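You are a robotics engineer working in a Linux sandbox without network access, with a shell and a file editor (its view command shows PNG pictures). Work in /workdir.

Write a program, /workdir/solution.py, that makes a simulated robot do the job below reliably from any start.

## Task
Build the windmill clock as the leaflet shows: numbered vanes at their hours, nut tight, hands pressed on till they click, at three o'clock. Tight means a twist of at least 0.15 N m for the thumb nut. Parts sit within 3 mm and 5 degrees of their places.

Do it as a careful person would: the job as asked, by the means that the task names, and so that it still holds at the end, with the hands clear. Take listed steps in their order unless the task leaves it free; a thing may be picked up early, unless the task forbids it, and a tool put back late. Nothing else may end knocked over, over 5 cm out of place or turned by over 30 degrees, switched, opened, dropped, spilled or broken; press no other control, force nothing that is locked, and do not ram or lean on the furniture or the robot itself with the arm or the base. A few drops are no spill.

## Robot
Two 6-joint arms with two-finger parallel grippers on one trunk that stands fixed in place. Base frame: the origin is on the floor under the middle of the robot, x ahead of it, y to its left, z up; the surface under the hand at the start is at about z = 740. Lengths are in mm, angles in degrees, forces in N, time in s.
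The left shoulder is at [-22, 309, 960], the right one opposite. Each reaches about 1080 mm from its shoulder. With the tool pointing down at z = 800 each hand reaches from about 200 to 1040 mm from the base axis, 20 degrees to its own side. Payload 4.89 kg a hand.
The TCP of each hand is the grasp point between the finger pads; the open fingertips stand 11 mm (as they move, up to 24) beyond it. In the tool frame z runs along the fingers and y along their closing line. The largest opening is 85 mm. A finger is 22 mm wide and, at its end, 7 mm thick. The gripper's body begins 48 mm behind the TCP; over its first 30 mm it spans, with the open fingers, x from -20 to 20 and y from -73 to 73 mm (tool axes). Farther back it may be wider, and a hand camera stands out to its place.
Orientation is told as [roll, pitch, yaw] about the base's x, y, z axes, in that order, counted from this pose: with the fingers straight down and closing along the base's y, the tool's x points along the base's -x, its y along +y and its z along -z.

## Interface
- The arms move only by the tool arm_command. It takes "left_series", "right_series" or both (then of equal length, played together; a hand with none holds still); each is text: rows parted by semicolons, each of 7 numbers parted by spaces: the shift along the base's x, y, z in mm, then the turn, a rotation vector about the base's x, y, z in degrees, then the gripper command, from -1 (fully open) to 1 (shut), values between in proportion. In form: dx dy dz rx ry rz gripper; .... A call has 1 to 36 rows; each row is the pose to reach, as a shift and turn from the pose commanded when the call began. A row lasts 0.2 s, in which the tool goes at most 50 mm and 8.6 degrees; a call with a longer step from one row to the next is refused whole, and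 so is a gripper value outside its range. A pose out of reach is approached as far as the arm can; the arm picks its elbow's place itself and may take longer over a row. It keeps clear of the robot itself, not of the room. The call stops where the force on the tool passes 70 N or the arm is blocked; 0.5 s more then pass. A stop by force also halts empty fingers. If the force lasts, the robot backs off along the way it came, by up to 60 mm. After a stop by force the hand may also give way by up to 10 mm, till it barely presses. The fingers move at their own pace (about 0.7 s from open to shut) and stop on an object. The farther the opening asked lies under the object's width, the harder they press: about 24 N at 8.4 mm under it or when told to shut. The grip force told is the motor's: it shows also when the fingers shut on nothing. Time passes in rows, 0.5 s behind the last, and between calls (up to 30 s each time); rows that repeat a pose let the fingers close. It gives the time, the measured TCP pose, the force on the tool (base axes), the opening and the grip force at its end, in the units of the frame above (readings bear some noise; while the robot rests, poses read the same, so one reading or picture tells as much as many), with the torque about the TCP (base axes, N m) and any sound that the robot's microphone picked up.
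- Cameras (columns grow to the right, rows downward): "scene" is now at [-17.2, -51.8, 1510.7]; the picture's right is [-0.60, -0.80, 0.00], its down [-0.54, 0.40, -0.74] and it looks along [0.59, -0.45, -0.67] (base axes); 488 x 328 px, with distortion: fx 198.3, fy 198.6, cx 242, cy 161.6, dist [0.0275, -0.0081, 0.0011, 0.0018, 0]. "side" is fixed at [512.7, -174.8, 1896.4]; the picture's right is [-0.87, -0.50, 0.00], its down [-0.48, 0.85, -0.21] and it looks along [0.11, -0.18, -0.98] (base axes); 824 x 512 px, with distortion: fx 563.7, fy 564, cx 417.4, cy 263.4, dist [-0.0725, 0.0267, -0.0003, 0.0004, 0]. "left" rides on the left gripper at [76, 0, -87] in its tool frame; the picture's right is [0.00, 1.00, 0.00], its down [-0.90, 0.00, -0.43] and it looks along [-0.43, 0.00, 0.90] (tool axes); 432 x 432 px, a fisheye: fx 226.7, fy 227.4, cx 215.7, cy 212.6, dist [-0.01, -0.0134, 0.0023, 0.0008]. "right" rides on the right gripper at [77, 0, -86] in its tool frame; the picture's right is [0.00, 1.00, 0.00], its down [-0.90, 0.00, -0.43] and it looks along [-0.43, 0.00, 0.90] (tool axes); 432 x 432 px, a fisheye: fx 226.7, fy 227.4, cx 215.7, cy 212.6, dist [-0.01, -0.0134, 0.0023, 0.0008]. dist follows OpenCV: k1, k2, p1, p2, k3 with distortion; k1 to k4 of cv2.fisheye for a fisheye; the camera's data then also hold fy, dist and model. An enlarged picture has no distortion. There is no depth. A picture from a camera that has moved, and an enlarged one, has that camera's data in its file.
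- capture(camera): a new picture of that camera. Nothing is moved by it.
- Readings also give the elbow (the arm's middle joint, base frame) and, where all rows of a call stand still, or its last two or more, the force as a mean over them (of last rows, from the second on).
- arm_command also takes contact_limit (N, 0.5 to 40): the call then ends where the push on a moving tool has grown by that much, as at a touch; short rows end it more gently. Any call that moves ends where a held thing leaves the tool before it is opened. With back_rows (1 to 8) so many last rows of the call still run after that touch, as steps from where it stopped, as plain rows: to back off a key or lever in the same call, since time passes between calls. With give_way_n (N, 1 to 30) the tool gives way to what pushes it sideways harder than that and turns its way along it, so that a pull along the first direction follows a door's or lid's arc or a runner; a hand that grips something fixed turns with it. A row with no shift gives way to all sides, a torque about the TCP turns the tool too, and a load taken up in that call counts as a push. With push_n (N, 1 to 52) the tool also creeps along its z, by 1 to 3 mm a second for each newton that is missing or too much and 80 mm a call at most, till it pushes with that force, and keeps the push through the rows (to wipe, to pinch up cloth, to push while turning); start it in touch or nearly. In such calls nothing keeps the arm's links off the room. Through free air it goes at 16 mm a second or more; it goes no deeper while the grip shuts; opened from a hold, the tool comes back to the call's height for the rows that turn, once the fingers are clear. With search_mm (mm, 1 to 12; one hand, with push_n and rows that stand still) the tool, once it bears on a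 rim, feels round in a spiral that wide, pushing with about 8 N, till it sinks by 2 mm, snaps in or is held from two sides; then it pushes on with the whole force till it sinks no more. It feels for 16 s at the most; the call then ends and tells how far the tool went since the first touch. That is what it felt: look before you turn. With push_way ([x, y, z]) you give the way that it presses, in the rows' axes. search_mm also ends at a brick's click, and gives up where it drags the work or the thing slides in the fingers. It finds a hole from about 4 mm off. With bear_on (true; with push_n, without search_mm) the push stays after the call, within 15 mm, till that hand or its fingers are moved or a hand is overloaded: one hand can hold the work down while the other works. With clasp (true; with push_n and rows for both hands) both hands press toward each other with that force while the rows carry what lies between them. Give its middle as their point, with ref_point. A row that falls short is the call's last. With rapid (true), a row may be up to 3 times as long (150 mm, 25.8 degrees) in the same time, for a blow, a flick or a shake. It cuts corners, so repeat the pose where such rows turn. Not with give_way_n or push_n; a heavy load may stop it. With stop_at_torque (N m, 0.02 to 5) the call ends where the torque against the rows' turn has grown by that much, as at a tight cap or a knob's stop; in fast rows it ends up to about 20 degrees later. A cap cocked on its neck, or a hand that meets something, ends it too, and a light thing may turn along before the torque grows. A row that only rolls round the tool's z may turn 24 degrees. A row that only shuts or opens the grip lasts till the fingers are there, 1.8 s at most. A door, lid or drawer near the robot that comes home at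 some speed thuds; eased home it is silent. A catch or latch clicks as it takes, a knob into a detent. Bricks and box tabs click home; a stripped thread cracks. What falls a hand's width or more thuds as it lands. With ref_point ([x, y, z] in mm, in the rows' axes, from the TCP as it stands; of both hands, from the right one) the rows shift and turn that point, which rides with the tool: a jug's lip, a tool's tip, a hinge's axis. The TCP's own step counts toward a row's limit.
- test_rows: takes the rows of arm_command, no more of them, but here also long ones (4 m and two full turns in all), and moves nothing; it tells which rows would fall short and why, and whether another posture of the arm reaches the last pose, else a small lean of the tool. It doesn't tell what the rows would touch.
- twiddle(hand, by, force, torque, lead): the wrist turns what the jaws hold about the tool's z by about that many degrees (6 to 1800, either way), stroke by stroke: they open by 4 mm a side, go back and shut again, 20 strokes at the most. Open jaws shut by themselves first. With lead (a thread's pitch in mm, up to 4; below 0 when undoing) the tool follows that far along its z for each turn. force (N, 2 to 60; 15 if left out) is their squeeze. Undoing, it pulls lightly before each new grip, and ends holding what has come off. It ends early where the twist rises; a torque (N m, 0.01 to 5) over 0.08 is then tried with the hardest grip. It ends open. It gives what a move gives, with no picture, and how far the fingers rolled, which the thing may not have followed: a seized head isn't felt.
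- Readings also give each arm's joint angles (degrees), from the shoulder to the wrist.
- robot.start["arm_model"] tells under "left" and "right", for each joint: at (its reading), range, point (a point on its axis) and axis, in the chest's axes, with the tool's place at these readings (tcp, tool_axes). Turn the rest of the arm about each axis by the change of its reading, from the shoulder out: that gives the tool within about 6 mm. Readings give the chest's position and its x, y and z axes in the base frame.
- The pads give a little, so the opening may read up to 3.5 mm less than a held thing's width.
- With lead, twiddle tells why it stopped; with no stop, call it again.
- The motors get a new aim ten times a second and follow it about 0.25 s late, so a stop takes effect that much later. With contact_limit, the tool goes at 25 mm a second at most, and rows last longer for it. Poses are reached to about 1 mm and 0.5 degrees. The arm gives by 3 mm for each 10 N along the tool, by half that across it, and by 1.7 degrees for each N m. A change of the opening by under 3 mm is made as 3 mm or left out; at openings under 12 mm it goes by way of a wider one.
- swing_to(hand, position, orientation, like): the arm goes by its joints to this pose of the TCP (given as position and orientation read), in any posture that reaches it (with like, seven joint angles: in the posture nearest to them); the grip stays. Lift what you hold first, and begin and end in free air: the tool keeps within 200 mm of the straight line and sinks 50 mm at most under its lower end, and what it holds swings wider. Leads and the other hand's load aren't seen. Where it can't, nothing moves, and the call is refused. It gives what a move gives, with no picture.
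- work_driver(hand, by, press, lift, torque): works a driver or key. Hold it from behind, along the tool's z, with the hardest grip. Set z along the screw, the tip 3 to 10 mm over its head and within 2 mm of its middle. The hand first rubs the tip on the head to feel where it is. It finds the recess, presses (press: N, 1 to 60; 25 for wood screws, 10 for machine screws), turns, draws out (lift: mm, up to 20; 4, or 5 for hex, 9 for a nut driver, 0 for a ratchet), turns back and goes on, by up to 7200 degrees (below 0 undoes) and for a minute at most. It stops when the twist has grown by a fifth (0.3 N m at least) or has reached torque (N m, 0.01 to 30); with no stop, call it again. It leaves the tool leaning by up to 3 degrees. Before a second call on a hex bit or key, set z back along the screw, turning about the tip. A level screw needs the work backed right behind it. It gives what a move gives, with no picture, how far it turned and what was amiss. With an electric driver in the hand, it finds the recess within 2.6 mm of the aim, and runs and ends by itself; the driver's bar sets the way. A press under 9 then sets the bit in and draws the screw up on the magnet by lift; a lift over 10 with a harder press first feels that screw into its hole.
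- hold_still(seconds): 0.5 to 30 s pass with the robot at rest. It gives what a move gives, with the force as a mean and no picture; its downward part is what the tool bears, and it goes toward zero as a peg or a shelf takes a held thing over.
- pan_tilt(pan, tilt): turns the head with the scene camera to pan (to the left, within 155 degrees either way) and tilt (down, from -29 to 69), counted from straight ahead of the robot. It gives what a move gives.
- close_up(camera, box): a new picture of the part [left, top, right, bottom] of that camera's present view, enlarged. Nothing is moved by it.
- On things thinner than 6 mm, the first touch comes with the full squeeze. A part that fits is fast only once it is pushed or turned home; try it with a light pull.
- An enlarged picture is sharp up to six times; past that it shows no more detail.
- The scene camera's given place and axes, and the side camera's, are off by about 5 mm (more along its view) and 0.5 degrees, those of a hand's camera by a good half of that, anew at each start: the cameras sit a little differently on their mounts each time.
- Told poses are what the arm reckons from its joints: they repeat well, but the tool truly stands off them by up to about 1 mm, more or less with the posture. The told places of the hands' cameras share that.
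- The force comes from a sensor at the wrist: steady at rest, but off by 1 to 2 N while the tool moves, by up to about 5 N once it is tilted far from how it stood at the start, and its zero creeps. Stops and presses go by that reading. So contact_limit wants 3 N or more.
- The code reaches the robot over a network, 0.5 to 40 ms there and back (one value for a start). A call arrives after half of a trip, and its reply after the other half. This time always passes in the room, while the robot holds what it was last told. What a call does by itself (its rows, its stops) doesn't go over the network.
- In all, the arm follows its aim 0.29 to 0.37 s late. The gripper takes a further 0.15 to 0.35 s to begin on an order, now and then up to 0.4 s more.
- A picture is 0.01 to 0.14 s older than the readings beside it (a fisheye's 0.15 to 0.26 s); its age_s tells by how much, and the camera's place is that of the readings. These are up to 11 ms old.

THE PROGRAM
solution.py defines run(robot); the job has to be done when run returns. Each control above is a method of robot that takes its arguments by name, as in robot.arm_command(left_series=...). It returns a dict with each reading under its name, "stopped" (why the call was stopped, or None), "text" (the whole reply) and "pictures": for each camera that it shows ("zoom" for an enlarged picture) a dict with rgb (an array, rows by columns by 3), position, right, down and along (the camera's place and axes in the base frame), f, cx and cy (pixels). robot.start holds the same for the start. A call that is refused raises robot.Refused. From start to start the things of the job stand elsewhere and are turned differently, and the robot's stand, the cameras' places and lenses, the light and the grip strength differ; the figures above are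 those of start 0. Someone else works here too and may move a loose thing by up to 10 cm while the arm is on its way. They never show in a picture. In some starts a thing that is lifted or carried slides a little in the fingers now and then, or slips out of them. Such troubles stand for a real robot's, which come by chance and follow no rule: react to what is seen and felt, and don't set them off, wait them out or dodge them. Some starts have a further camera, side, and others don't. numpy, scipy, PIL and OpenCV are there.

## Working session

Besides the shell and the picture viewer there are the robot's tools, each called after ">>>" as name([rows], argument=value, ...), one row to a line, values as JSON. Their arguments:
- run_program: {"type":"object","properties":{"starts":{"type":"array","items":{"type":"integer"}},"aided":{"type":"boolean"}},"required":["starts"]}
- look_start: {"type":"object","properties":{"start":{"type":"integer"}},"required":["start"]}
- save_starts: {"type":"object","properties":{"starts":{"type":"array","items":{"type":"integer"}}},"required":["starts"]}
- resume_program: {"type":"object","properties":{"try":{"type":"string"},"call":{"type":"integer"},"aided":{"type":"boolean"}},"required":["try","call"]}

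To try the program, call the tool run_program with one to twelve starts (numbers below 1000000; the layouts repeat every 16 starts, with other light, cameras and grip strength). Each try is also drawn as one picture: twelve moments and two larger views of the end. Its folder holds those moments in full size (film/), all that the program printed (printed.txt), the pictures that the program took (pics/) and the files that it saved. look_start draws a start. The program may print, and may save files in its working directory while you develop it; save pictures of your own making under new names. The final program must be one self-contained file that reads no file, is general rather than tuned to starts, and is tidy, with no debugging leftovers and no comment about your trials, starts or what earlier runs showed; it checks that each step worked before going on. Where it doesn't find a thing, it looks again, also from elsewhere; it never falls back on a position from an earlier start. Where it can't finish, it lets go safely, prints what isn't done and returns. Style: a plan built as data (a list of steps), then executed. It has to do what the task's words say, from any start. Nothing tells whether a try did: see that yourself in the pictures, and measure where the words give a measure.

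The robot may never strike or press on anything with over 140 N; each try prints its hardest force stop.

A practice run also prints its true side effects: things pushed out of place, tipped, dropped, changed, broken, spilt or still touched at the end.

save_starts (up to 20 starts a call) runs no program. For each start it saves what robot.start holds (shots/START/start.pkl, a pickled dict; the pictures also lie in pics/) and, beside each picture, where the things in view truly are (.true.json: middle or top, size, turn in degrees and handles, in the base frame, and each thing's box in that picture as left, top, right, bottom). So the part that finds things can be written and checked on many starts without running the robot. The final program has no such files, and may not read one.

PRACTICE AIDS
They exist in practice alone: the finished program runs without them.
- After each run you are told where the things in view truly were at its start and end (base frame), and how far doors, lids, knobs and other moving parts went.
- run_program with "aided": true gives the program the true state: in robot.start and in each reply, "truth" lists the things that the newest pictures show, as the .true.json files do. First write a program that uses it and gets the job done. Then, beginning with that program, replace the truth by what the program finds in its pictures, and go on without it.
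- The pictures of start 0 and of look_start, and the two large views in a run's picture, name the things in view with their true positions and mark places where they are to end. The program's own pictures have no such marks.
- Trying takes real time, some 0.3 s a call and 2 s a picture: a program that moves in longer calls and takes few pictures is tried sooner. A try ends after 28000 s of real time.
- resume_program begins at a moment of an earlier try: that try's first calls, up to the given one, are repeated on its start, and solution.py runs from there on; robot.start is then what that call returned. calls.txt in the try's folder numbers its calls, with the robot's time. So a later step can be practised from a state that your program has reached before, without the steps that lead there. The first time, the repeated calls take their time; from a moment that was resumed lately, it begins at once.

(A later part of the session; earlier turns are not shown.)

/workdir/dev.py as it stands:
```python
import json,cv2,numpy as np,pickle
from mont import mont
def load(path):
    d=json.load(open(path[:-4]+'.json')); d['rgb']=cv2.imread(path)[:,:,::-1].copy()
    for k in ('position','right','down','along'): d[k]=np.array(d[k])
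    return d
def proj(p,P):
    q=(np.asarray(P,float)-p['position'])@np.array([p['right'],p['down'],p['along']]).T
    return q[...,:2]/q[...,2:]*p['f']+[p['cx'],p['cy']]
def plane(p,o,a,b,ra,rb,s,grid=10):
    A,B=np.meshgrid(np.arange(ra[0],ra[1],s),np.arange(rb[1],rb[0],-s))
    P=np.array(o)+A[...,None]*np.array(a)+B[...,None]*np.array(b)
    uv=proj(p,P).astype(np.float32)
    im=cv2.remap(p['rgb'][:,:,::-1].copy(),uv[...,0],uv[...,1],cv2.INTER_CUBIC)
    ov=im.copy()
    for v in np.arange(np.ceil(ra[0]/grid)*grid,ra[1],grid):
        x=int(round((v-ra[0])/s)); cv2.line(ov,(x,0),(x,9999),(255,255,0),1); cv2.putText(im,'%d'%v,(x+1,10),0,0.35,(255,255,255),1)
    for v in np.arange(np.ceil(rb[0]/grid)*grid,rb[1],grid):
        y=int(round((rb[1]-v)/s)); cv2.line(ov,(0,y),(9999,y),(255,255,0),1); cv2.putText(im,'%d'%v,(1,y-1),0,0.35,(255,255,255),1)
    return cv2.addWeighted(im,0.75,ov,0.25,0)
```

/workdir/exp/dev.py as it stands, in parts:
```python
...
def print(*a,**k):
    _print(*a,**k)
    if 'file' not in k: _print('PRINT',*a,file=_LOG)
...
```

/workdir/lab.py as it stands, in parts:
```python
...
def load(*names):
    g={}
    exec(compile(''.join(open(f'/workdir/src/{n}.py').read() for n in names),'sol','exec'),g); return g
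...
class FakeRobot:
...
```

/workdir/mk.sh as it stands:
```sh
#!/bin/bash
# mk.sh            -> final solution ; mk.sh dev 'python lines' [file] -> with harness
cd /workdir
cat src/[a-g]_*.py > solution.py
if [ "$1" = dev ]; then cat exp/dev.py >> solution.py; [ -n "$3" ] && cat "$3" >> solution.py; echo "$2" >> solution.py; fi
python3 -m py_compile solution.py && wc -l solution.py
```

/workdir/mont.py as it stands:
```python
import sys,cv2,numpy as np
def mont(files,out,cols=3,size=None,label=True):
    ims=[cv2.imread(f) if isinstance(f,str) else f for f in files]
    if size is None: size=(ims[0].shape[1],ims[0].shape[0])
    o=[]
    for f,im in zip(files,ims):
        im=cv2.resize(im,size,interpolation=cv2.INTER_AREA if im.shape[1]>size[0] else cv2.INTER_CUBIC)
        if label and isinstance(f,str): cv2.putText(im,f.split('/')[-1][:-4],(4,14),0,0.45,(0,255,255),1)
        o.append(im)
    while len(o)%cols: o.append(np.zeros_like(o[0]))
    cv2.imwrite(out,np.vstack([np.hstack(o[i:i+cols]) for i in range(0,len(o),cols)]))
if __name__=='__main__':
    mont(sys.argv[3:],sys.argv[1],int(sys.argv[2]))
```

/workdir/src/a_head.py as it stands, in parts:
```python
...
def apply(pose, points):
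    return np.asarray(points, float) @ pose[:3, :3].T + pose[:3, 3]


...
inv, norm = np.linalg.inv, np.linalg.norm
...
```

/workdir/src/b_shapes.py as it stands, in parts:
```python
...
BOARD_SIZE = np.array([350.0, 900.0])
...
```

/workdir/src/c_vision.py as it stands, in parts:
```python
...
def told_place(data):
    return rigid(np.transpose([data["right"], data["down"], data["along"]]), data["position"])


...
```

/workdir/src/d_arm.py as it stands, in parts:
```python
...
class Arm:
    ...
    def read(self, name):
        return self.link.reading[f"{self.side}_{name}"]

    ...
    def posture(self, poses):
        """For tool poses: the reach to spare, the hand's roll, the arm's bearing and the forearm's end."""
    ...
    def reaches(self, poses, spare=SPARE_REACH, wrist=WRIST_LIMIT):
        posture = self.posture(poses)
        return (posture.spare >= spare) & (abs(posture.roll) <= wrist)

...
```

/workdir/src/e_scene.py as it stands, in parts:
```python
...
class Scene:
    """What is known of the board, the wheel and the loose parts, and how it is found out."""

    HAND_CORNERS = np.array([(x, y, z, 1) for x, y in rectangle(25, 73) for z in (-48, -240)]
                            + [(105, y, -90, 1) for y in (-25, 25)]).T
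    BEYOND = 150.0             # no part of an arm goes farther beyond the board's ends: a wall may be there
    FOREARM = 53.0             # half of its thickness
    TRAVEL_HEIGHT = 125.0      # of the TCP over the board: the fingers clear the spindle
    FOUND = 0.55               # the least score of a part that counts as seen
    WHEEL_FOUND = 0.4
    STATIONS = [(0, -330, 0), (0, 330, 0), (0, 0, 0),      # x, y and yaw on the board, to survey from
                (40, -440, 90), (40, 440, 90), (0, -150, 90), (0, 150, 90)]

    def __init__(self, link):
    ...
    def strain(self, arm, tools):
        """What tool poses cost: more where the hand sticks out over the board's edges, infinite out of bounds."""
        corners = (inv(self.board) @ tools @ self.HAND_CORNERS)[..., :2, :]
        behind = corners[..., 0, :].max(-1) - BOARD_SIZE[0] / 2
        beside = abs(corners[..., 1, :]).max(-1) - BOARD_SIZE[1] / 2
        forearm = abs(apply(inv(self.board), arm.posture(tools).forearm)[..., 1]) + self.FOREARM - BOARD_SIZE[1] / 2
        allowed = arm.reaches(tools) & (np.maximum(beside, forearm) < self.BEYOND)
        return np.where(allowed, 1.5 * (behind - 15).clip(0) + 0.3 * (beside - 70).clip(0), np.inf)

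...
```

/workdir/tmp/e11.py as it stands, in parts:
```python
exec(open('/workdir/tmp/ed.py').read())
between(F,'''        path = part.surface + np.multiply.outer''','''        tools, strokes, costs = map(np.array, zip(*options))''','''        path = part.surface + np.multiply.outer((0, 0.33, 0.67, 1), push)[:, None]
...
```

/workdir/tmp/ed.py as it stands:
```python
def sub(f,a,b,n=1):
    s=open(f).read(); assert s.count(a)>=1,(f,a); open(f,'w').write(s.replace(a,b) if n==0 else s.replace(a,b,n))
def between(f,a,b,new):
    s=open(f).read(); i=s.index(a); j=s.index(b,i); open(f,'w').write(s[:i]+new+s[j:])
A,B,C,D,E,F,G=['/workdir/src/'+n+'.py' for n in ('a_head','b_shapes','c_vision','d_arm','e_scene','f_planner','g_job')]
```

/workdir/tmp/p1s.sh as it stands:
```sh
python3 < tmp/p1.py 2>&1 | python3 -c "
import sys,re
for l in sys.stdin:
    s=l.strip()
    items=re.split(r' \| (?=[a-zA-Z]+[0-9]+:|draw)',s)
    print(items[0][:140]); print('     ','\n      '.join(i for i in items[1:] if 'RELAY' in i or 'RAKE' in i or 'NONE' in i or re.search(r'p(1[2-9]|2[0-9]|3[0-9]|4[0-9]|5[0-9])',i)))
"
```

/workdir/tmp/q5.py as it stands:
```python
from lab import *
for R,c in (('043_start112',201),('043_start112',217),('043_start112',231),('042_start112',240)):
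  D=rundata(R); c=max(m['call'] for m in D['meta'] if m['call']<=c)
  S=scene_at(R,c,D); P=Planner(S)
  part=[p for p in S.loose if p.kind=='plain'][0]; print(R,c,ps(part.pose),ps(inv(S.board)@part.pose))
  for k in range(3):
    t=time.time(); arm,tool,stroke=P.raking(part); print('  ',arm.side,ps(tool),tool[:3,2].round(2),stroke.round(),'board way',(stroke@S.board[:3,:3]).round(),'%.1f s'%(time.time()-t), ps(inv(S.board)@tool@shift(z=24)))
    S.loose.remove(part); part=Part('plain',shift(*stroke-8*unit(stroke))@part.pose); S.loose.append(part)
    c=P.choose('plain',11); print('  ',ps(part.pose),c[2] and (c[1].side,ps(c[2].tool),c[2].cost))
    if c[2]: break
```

View /workdir/tmp/a.png

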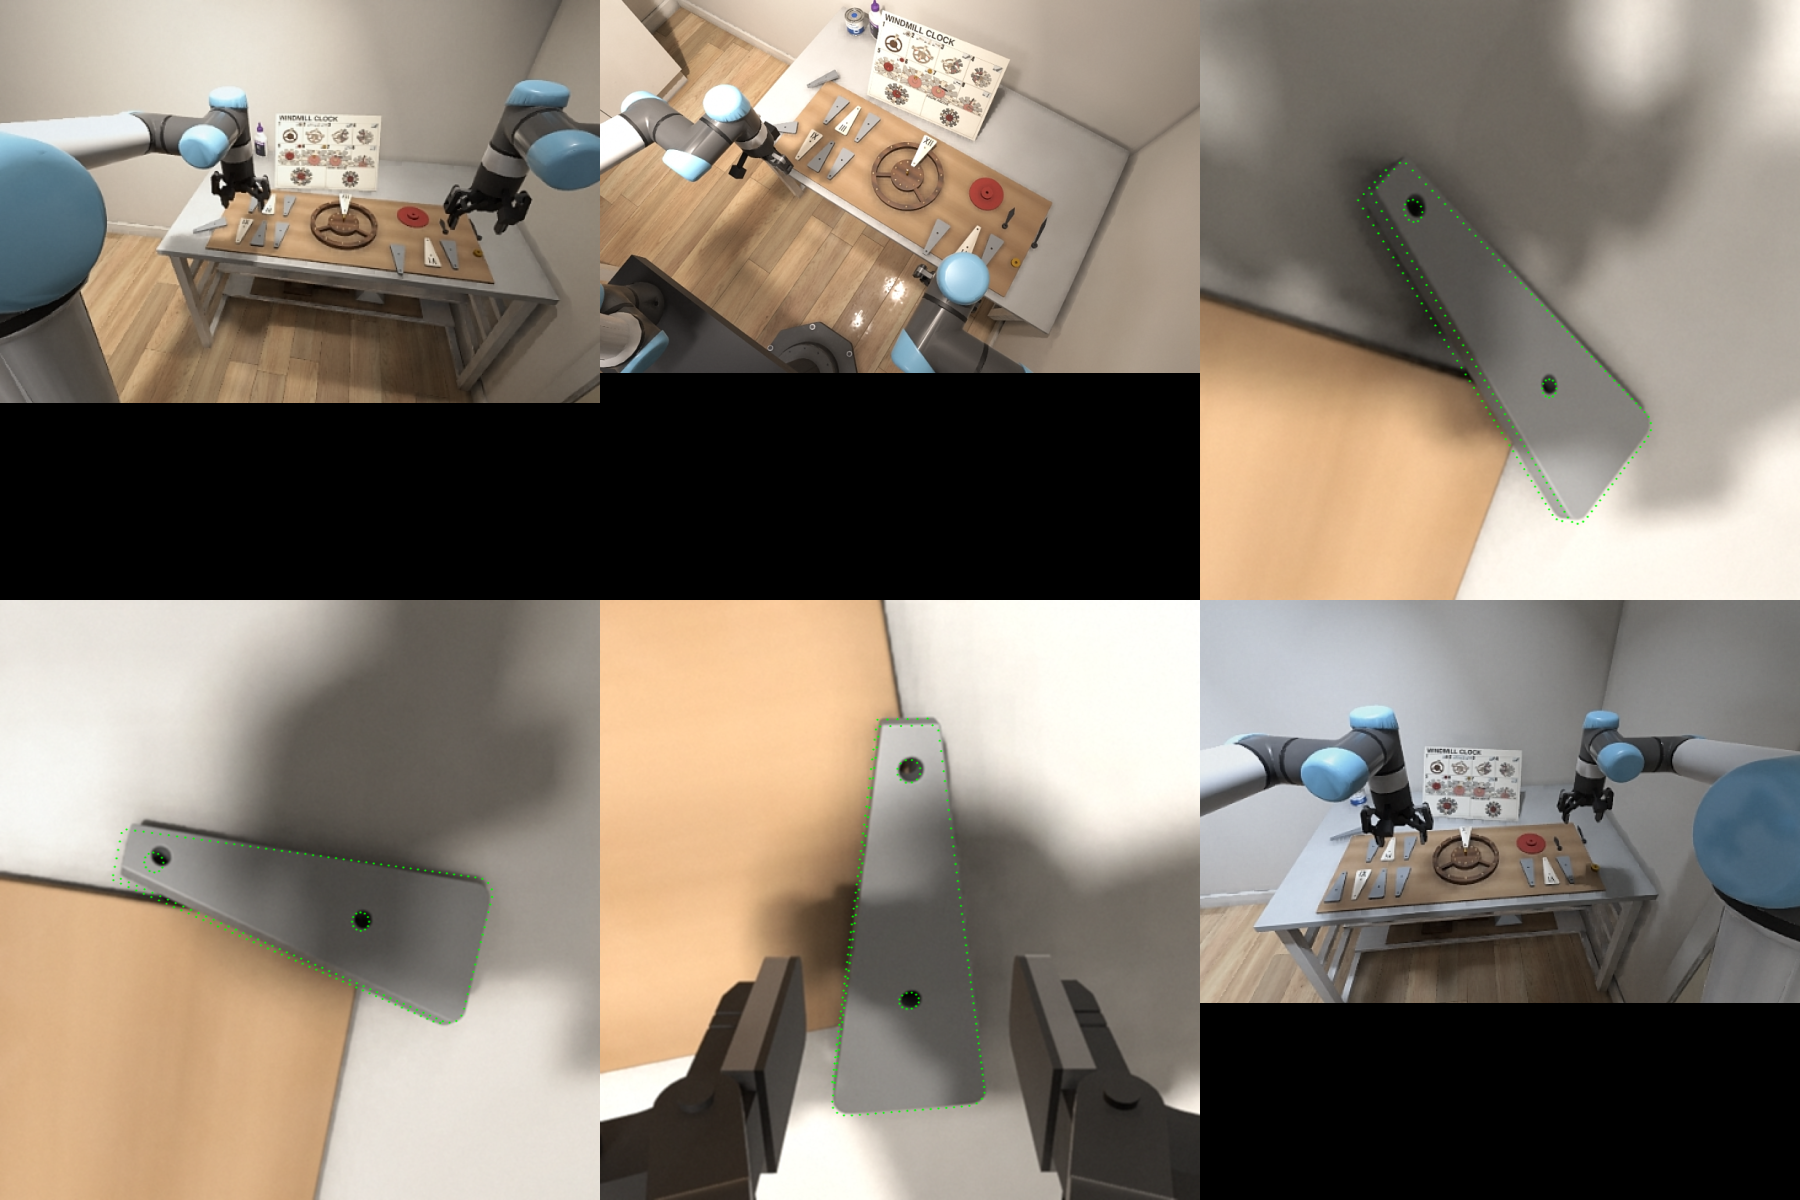

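```bash
cd /workdir && python3 - <<'EOF'
from lab import *
ims=[]
for n in range(16):
    s=glob.glob(f'shots/{n}/pics/*side.png')
    im=cv2.imread((s or glob.glob(f'shots/{n}/pics/*scene.png'))[0]); im=cv2.resize(im,(480,310),interpolation=cv2.INTER_AREA)
    ims.append(cv2.putText(im,str(n),(5,25),0,.8,(0,0,255),2))
cv2.imwrite('tmp/a.png',np.vstack([np.hstack(ims[k:k+4]) for k in range(0,16,4)]))
EOF
```

```text
(no output)
```

View /workdir/tmp/a.png

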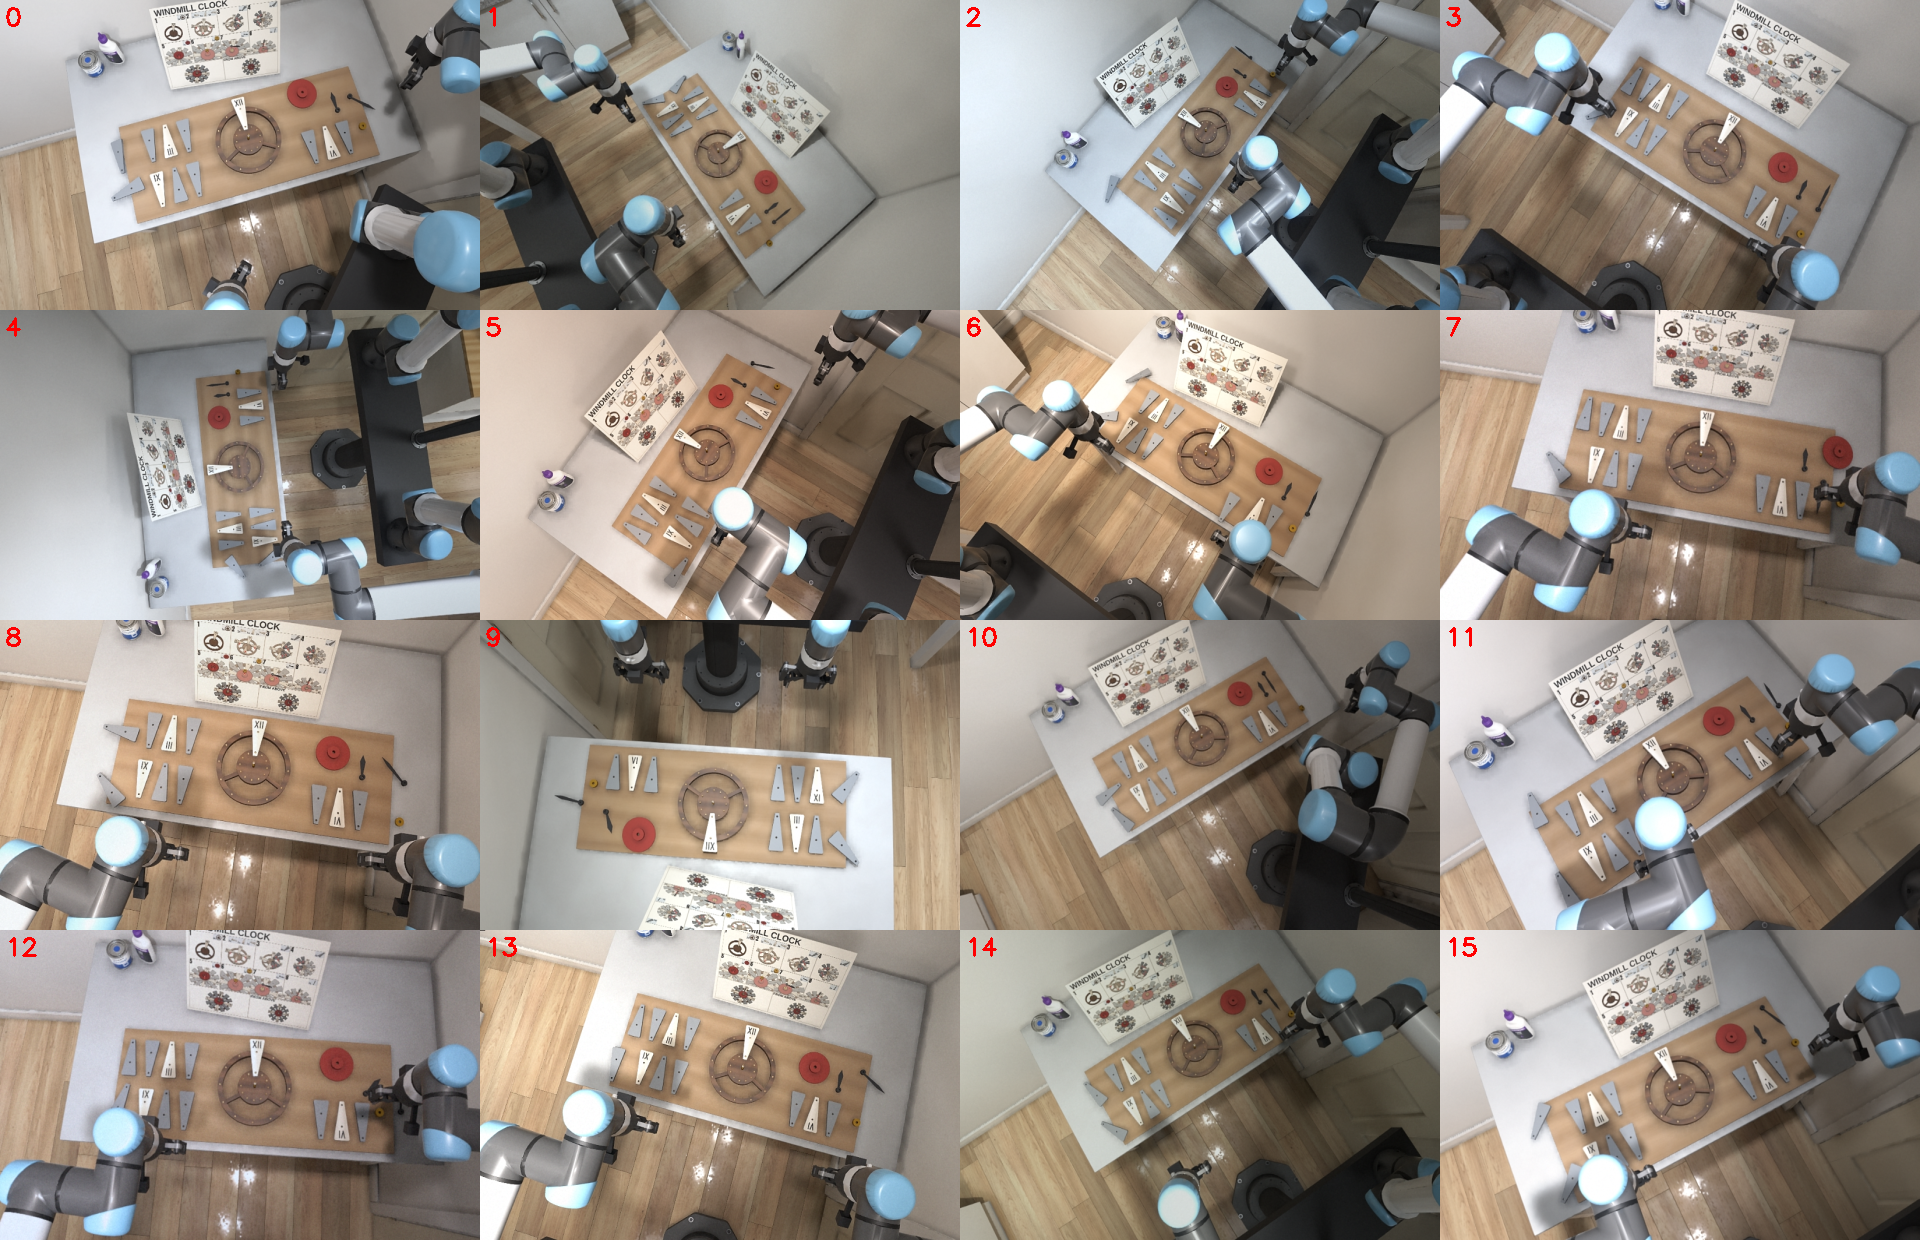

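```bash
cd /workdir && python3 - <<'EOF'
from lab import *
im=cv2.imread(glob.glob('shots/1/pics/*side.png')[0]); cv2.imwrite('tmp/a.png',cv2.resize(im,None,fx=1.5,fy=1.5))
d=FakeRobot(1).start['pictures']['side']; T=told_place(d); print(im.shape,T.round(2),d['f'])
for px in ((261,41),(130,95),(0,140),(200,0)):
    r=T[:3,:3]@np.array([(px[0]-d['cx'])/d['f'],(px[1]-d['cy'])/d['f'],1])
    print(px,[(T[:3,3]+r*(z-T[2,3])/r[2]).round() for z in (0,100)])
EOF
```

```text
(512, 824, 3) [[ 8.1000e-01 -5.6000e-01  1.9000e-01  6.1190e+02]
 [-5.9000e-01 -7.6000e-01  2.7000e-01 -3.5680e+02]
 [ 0.0000e+00 -3.3000e-01 -9.4000e-01  1.8379e+03]
 [ 0.0000e+00  0.0000e+00  0.0000e+00  1.0000e+00]] 407.0
(261, 41) [array([1059., 1825.,   -0.]), array([1035., 1707.,  100.])]
(130, 95) [array([ 276., 1908.,    0.]), array([ 294., 1785.,  100.])]
(0, 140) [array([-405., 2036.,    0.]), array([-349., 1906.,  100.])]
(200, 0) [array([ 916., 2338.,    0.]), array([ 899., 2192.,  100.])]
```

View /workdir/tmp/a.png

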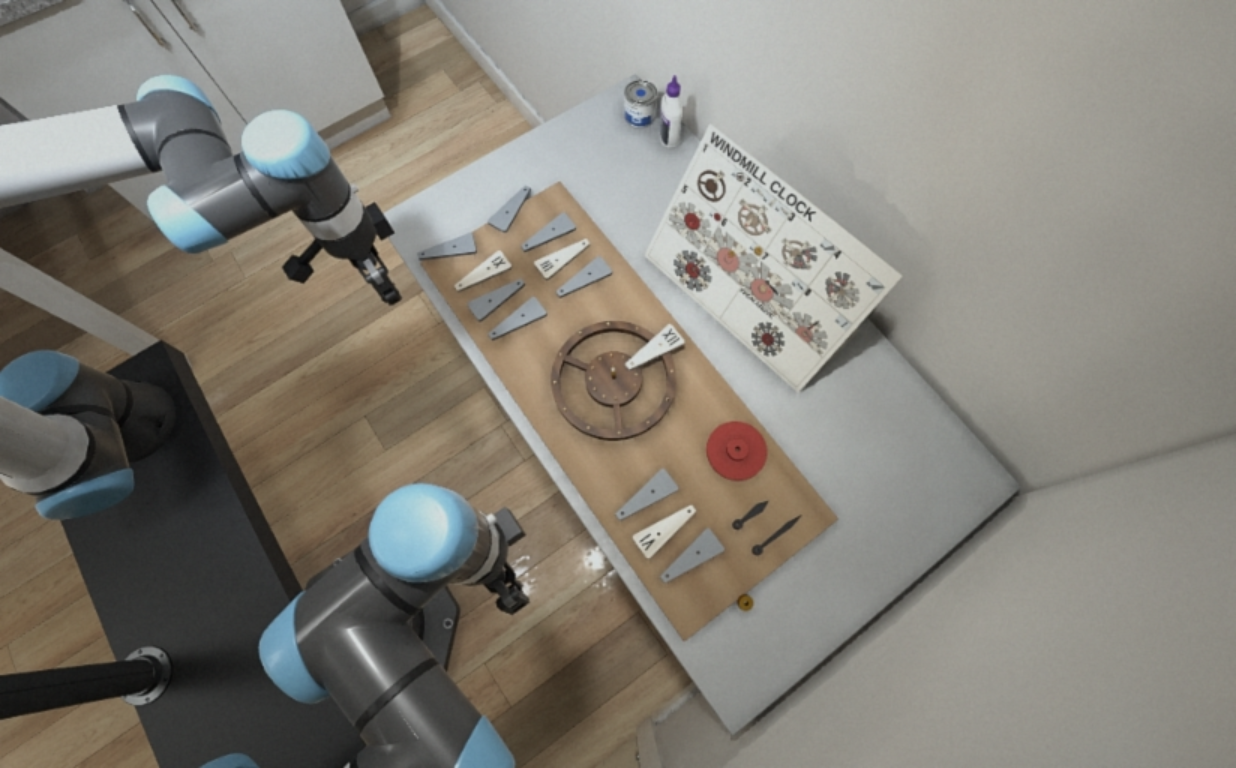

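```bash
cd /workdir && cat > tmp/e12.py <<'EOF'
exec(open('/workdir/tmp/ed.py').read())
sub(E,"BEYOND = 150.0             # no part of an arm goes farther beyond the board's ends: a wall may be there","BEYOND = 150.0             # no part of an arm goes farther beyond the board's right end, toward the wall")
between(E,'''        """What tool poses cost: more where''','''        allowed = arm.reaches(tools) &''','''        """What tool poses cost: more where the hand nears the leaflet or the wall, infinite out of bounds."""
        corners = (inv(self.board) @ tools @ self.HAND_CORNERS)[..., :2, :]
        behind = corners[..., 0, :].max(-1) - BOARD_SIZE[0] / 2
        beside = -corners[..., 1, :].min(-1) - BOARD_SIZE[1] / 2
        forearm = self.FOREARM - apply(inv(self.board), arm.posture(tools).forearm)[..., 1] - BOARD_SIZE[1] / 2
''')
EOF
python3 tmp/e12.py && ./mk.sh && bash tmp/p1s.sh; python3 < tmp/q5.py; cat > tmp/mklay.py <<'EOF'
EOF
python3 - <<'EOF'
import pickle
L=pickle.load(open('/workdir/tmp/layouts.pkl','rb')); print(L.keys())
EOF
grep -l layouts.pkl tmp/*.py; ls runs | tr '\n' ' '
```

```text
1783 solution.py
1 [834.6 -14.3 748.7 | yaw 0.4 lean 0.0] 0.9s draw 28 right [-109.7 0.0 30.0 | yaw 90.0 lean 0.0] RAKE
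      nut12:r x-1 p30 c19 RELAY[-40.0 -200.0 0.0 | yaw 120.0 lean 0.0] 0.4s r p0 True
      draw back right [-134.0 -0.0 42.5 | yaw 180.0 lean 0.0] RAKE
10 [650.2 -459.6 749.9 | yaw -45.7 lean 0.0] 1.0s III3:r x15 p0 c0
      pla10:r x33 p18 c10
      pla11:r x15 p48 c54 RELAY[0.1 220.0 0.0 | yaw 0.0 lean 0.0] 0.3s r p0 True
      nut12:r x-1 p30 c19 RELAY[-60.0 -260.0 0.0 | yaw 60.0 lean 0.0] 0.4s r p0 True
      draw back right [-134.0 -0.0 42.5 | yaw 0.0 lean 0.0] RAKE
2 [785.2 35.2 749.4 | yaw 0.1 lean 0.0] 1.2s III3:l x15 p0 c0
      pla10:r x15 p0 c0 RELAY[-60.0 -239.9 0.0 | yaw 90.0 lean 0.0] 0.4s l p0 True
      pla11:l x-39 p18 c56 RELAY[80.0 200.0 0.0 | yaw -30.0 lean 0.0] 0.3s l p0 True
      draw back right [-134.0 -0.0 42.5 | yaw 180.0 lean 0.0] RAKE
5 [834.3 34.2 749.4 | yaw -0.0 lean 0.0] 0.7s draw 36 right [-109.7 0.0 30.0 | yaw 90.0 lean 0.0] RAKE
      pla11:r x15 p0 c0 RELAY[-80.0 -220.0 -0.0 | yaw 150.0 lean 0.0] 0.3s l p0 True
      min12:r x0 p12 c11
      draw back right [-134.0 -0.0 42.5 | yaw 180.0 lean 0.0] RAKE
6 [835.3 -14.5 749.9 | yaw -0.2 lean 0.0] 0.7s draw 28 right [-109.7 0.0 30.0 | yaw 90.0 lean 0.0] RAKE
      pla11:l x-39 p18 c56 RELAY[60.0 220.0 0.0 | yaw -30.0 lean 0.0] 0.3s l p6 True
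      draw back right [-134.0 -0.0 42.5 | yaw 180.0 lean 0.0] RAKE
7 [835.9 -15.0 748.7 | yaw -0.1 lean 0.0] 0.4s draw 28 right [-109.7 0.0 30.0 | yaw 90.0 lean 0.0] RAKE
      cov12:r x0 p18 c5
      draw back right [-134.0 -0.0 42.5 | yaw 180.0 lean 0.0] RAKE
9 [834.6 35.1 749.6 | yaw 0.1 lean 0.0] 0.7s draw 36 right [-109.7 0.0 30.0 | yaw 90.0 lean 0.0] RAKE
      pla11:r x15 p0 c0 RELAY[-80.0 -220.0 0.0 | yaw 150.0 lean 0.0] 0.3s l p0 True
      draw back right [-134.0 -0.0 42.5 | yaw 180.0 lean 0.0] RAKE
0 [651.0 -460.8 749.8 | yaw -45.4 lean 0.0] 0.7s III3:r x15 p0 c0
      pla11:r x-3 p50 c102 RELAY[40.0 280.0 0.0 | yaw -30.0 lean 0.0] 0.3s r p0 True
      draw back right [-134.0 -0.0 42.5 | yaw 0.0 lean 0.0] RAKE
13 [884.6 35.1 749.6 | yaw 0.1 lean 0.0] 0.4s draw 88 right [-109.7 0.0 30.0 | yaw 90.0 lean 0.0] RAKE
      cov12:r x0 p12 c4
      draw back right [-134.0 -0.0 42.5 | yaw 180.0 lean 0.0] RAKE
14 [884.6 -14.9 749.6 | yaw 0.1 lean 0.0] 0.6s draw 76 right [-109.7 0.0 30.0 | yaw 90.0 lean 0.0] RAKE
      pla11:l x15 p6 c2 RELAY[80.0 360.0 0.0 | yaw 90.0 lean 0.0] 0.3s l p6 True
      draw back right [-134.0 -0.0 42.5 | yaw 180.0 lean 0.0] RAKE
043_start112 201 [1025.0 -177.9 745.7 | yaw -44.5 lean 17.6] [66.5 464.8 -4.2 | yaw 0.7 lean 17.6]
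   right [1073.4 -237.4 767.4 | yaw 44.9 lean 42.0] [ 0.47  0.47 -0.74] [-88.  89.   0.] board way [-125.   -0.   -0.] 0.2 s [142.9 473.1 -0.3 | yaw 90.0 lean 42.0]
   [942.5 -94.9 745.7 | yaw -44.5 lean 17.6] ('right', '[-11.0 -1.6 25.6 | yaw -6.6 lean 48.3]', 87.65)
043_start112 217 [1020.9 -159.3 744.9 | yaw -52.8 lean 11.7] [50.2 474.8 -4.9 | yaw -7.7 lean 11.7]
   right [1070.7 -220.7 767.4 | yaw 44.9 lean 42.0] [ 0.47  0.47 -0.74] [-88.  89.   0.] board way [-125.    0.   -0.] 0.2 s [128.8 482.8 -0.3 | yaw 90.0 lean 42.0]
   [938.4 -76.3 744.9 | yaw -52.8 lean 11.7] ('right', '[-39.0 -7.3 22.9 | yaw 180.0 lean 18.0]', 56.5)
043_start112 231 [1043.6 -169.0 740.8 | yaw -52.7 lean 0.0] [73.4 484.1 -9.0 | yaw -7.5 lean 0.0]
   right [1076.3 -240.9 767.3 | yaw 29.9 lean 42.0] [ 0.58  0.33 -0.74] [-35.  61.   0.] board way [-68.  18.  -0.] 0.3 s [151.6 472.0 -0.3 | yaw 75.0 lean 42.0]
   [1012.7 -115.2 740.8 | yaw -52.7 lean 0.0] None
   right [1062.6 -176.7 767.3 | yaw 44.9 lean 42.0] [ 0.47  0.47 -0.74] [-88.  89.   0.] board way [-125.    0.   -0.] 0.2 s [92.2 508.1 -0.3 | yaw 90.0 lean 42.0]
   [930.2 -32.3 740.8 | yaw -52.7 lean 0.0] ('left', '[-42.7 0.0 26.7 | yaw -0.0 lean 9.0]', 16.2)
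042_start112 240 [1004.4 -143.2 749.3 | yaw -53.0 lean 11.3] [27.3 474.7 -0.4 | yaw -7.9 lean 11.3]
   right [1056.1 -202.7 772.8 | yaw 44.9 lean 36.0] [ 0.42  0.41 -0.81] [-88.  89.   0.] board way [-125.    0.   -0.] 0.2 s [105.9 483.4 3.6 | yaw 90.0 lean 36.0]
   [921.9 -60.3 749.3 | yaw -53.0 lean 11.3] ('right', '[-27.5 -7.2 23.4 | yaw -178.1 lean 18.9]', 56.05)
dict_keys([1, 10, 2, 5, 6, 7, 9, 0, 13, 14])
tmp/p1.py
tmp/p2.py
tmp/p3.py
tmp/q8.py
tmp/t7.py
002_start1 003_start8 004_start8 005_start8 006_start8 007_start8 008_start8 009_start8 010_start8 011_start8 012_start13 012_start14 012_start3 012_start8 013_start8 014_start8 015_start0 015_start13 016_start1 016_start10 016_start2 016_start4 016_start5 016_start6 016_start7 016_start9 017_start9 018_start0 018_start2 018_start6 018_start9 019_start9 020_start2 021_start2 022_start2 023_start2 024_start2 025_start2 026_start2 027_start2 028_start2 029_start2 030_start2 031_start2 032_start0 032_start1 032_start10 032_start13 032_start14 032_start5 032_start6 032_start7 033_start1 034_start1 035_start11 035_start12 035_start15 035_start2 035_start3 035_start4 035_start6 035_start8 035_start9 036_start0 036_start17 036_start18 036_start2 036_start21 036_start23 036_start26 036_start29 036_start30 036_start6 037_start1 037_start17 037_start33 037_start49 038_start1 038_start17 038_start49 039_start103 039_start104 039_start106 039_start107 039_start108 039_start109 039_start112 039_start117 039_start17 039_start30 040_start112 041_start117 042_start112 043_start112 
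```

```bash
cd /workdir && ./mk.sh dev ''
```

```text
1895 solution.py
```

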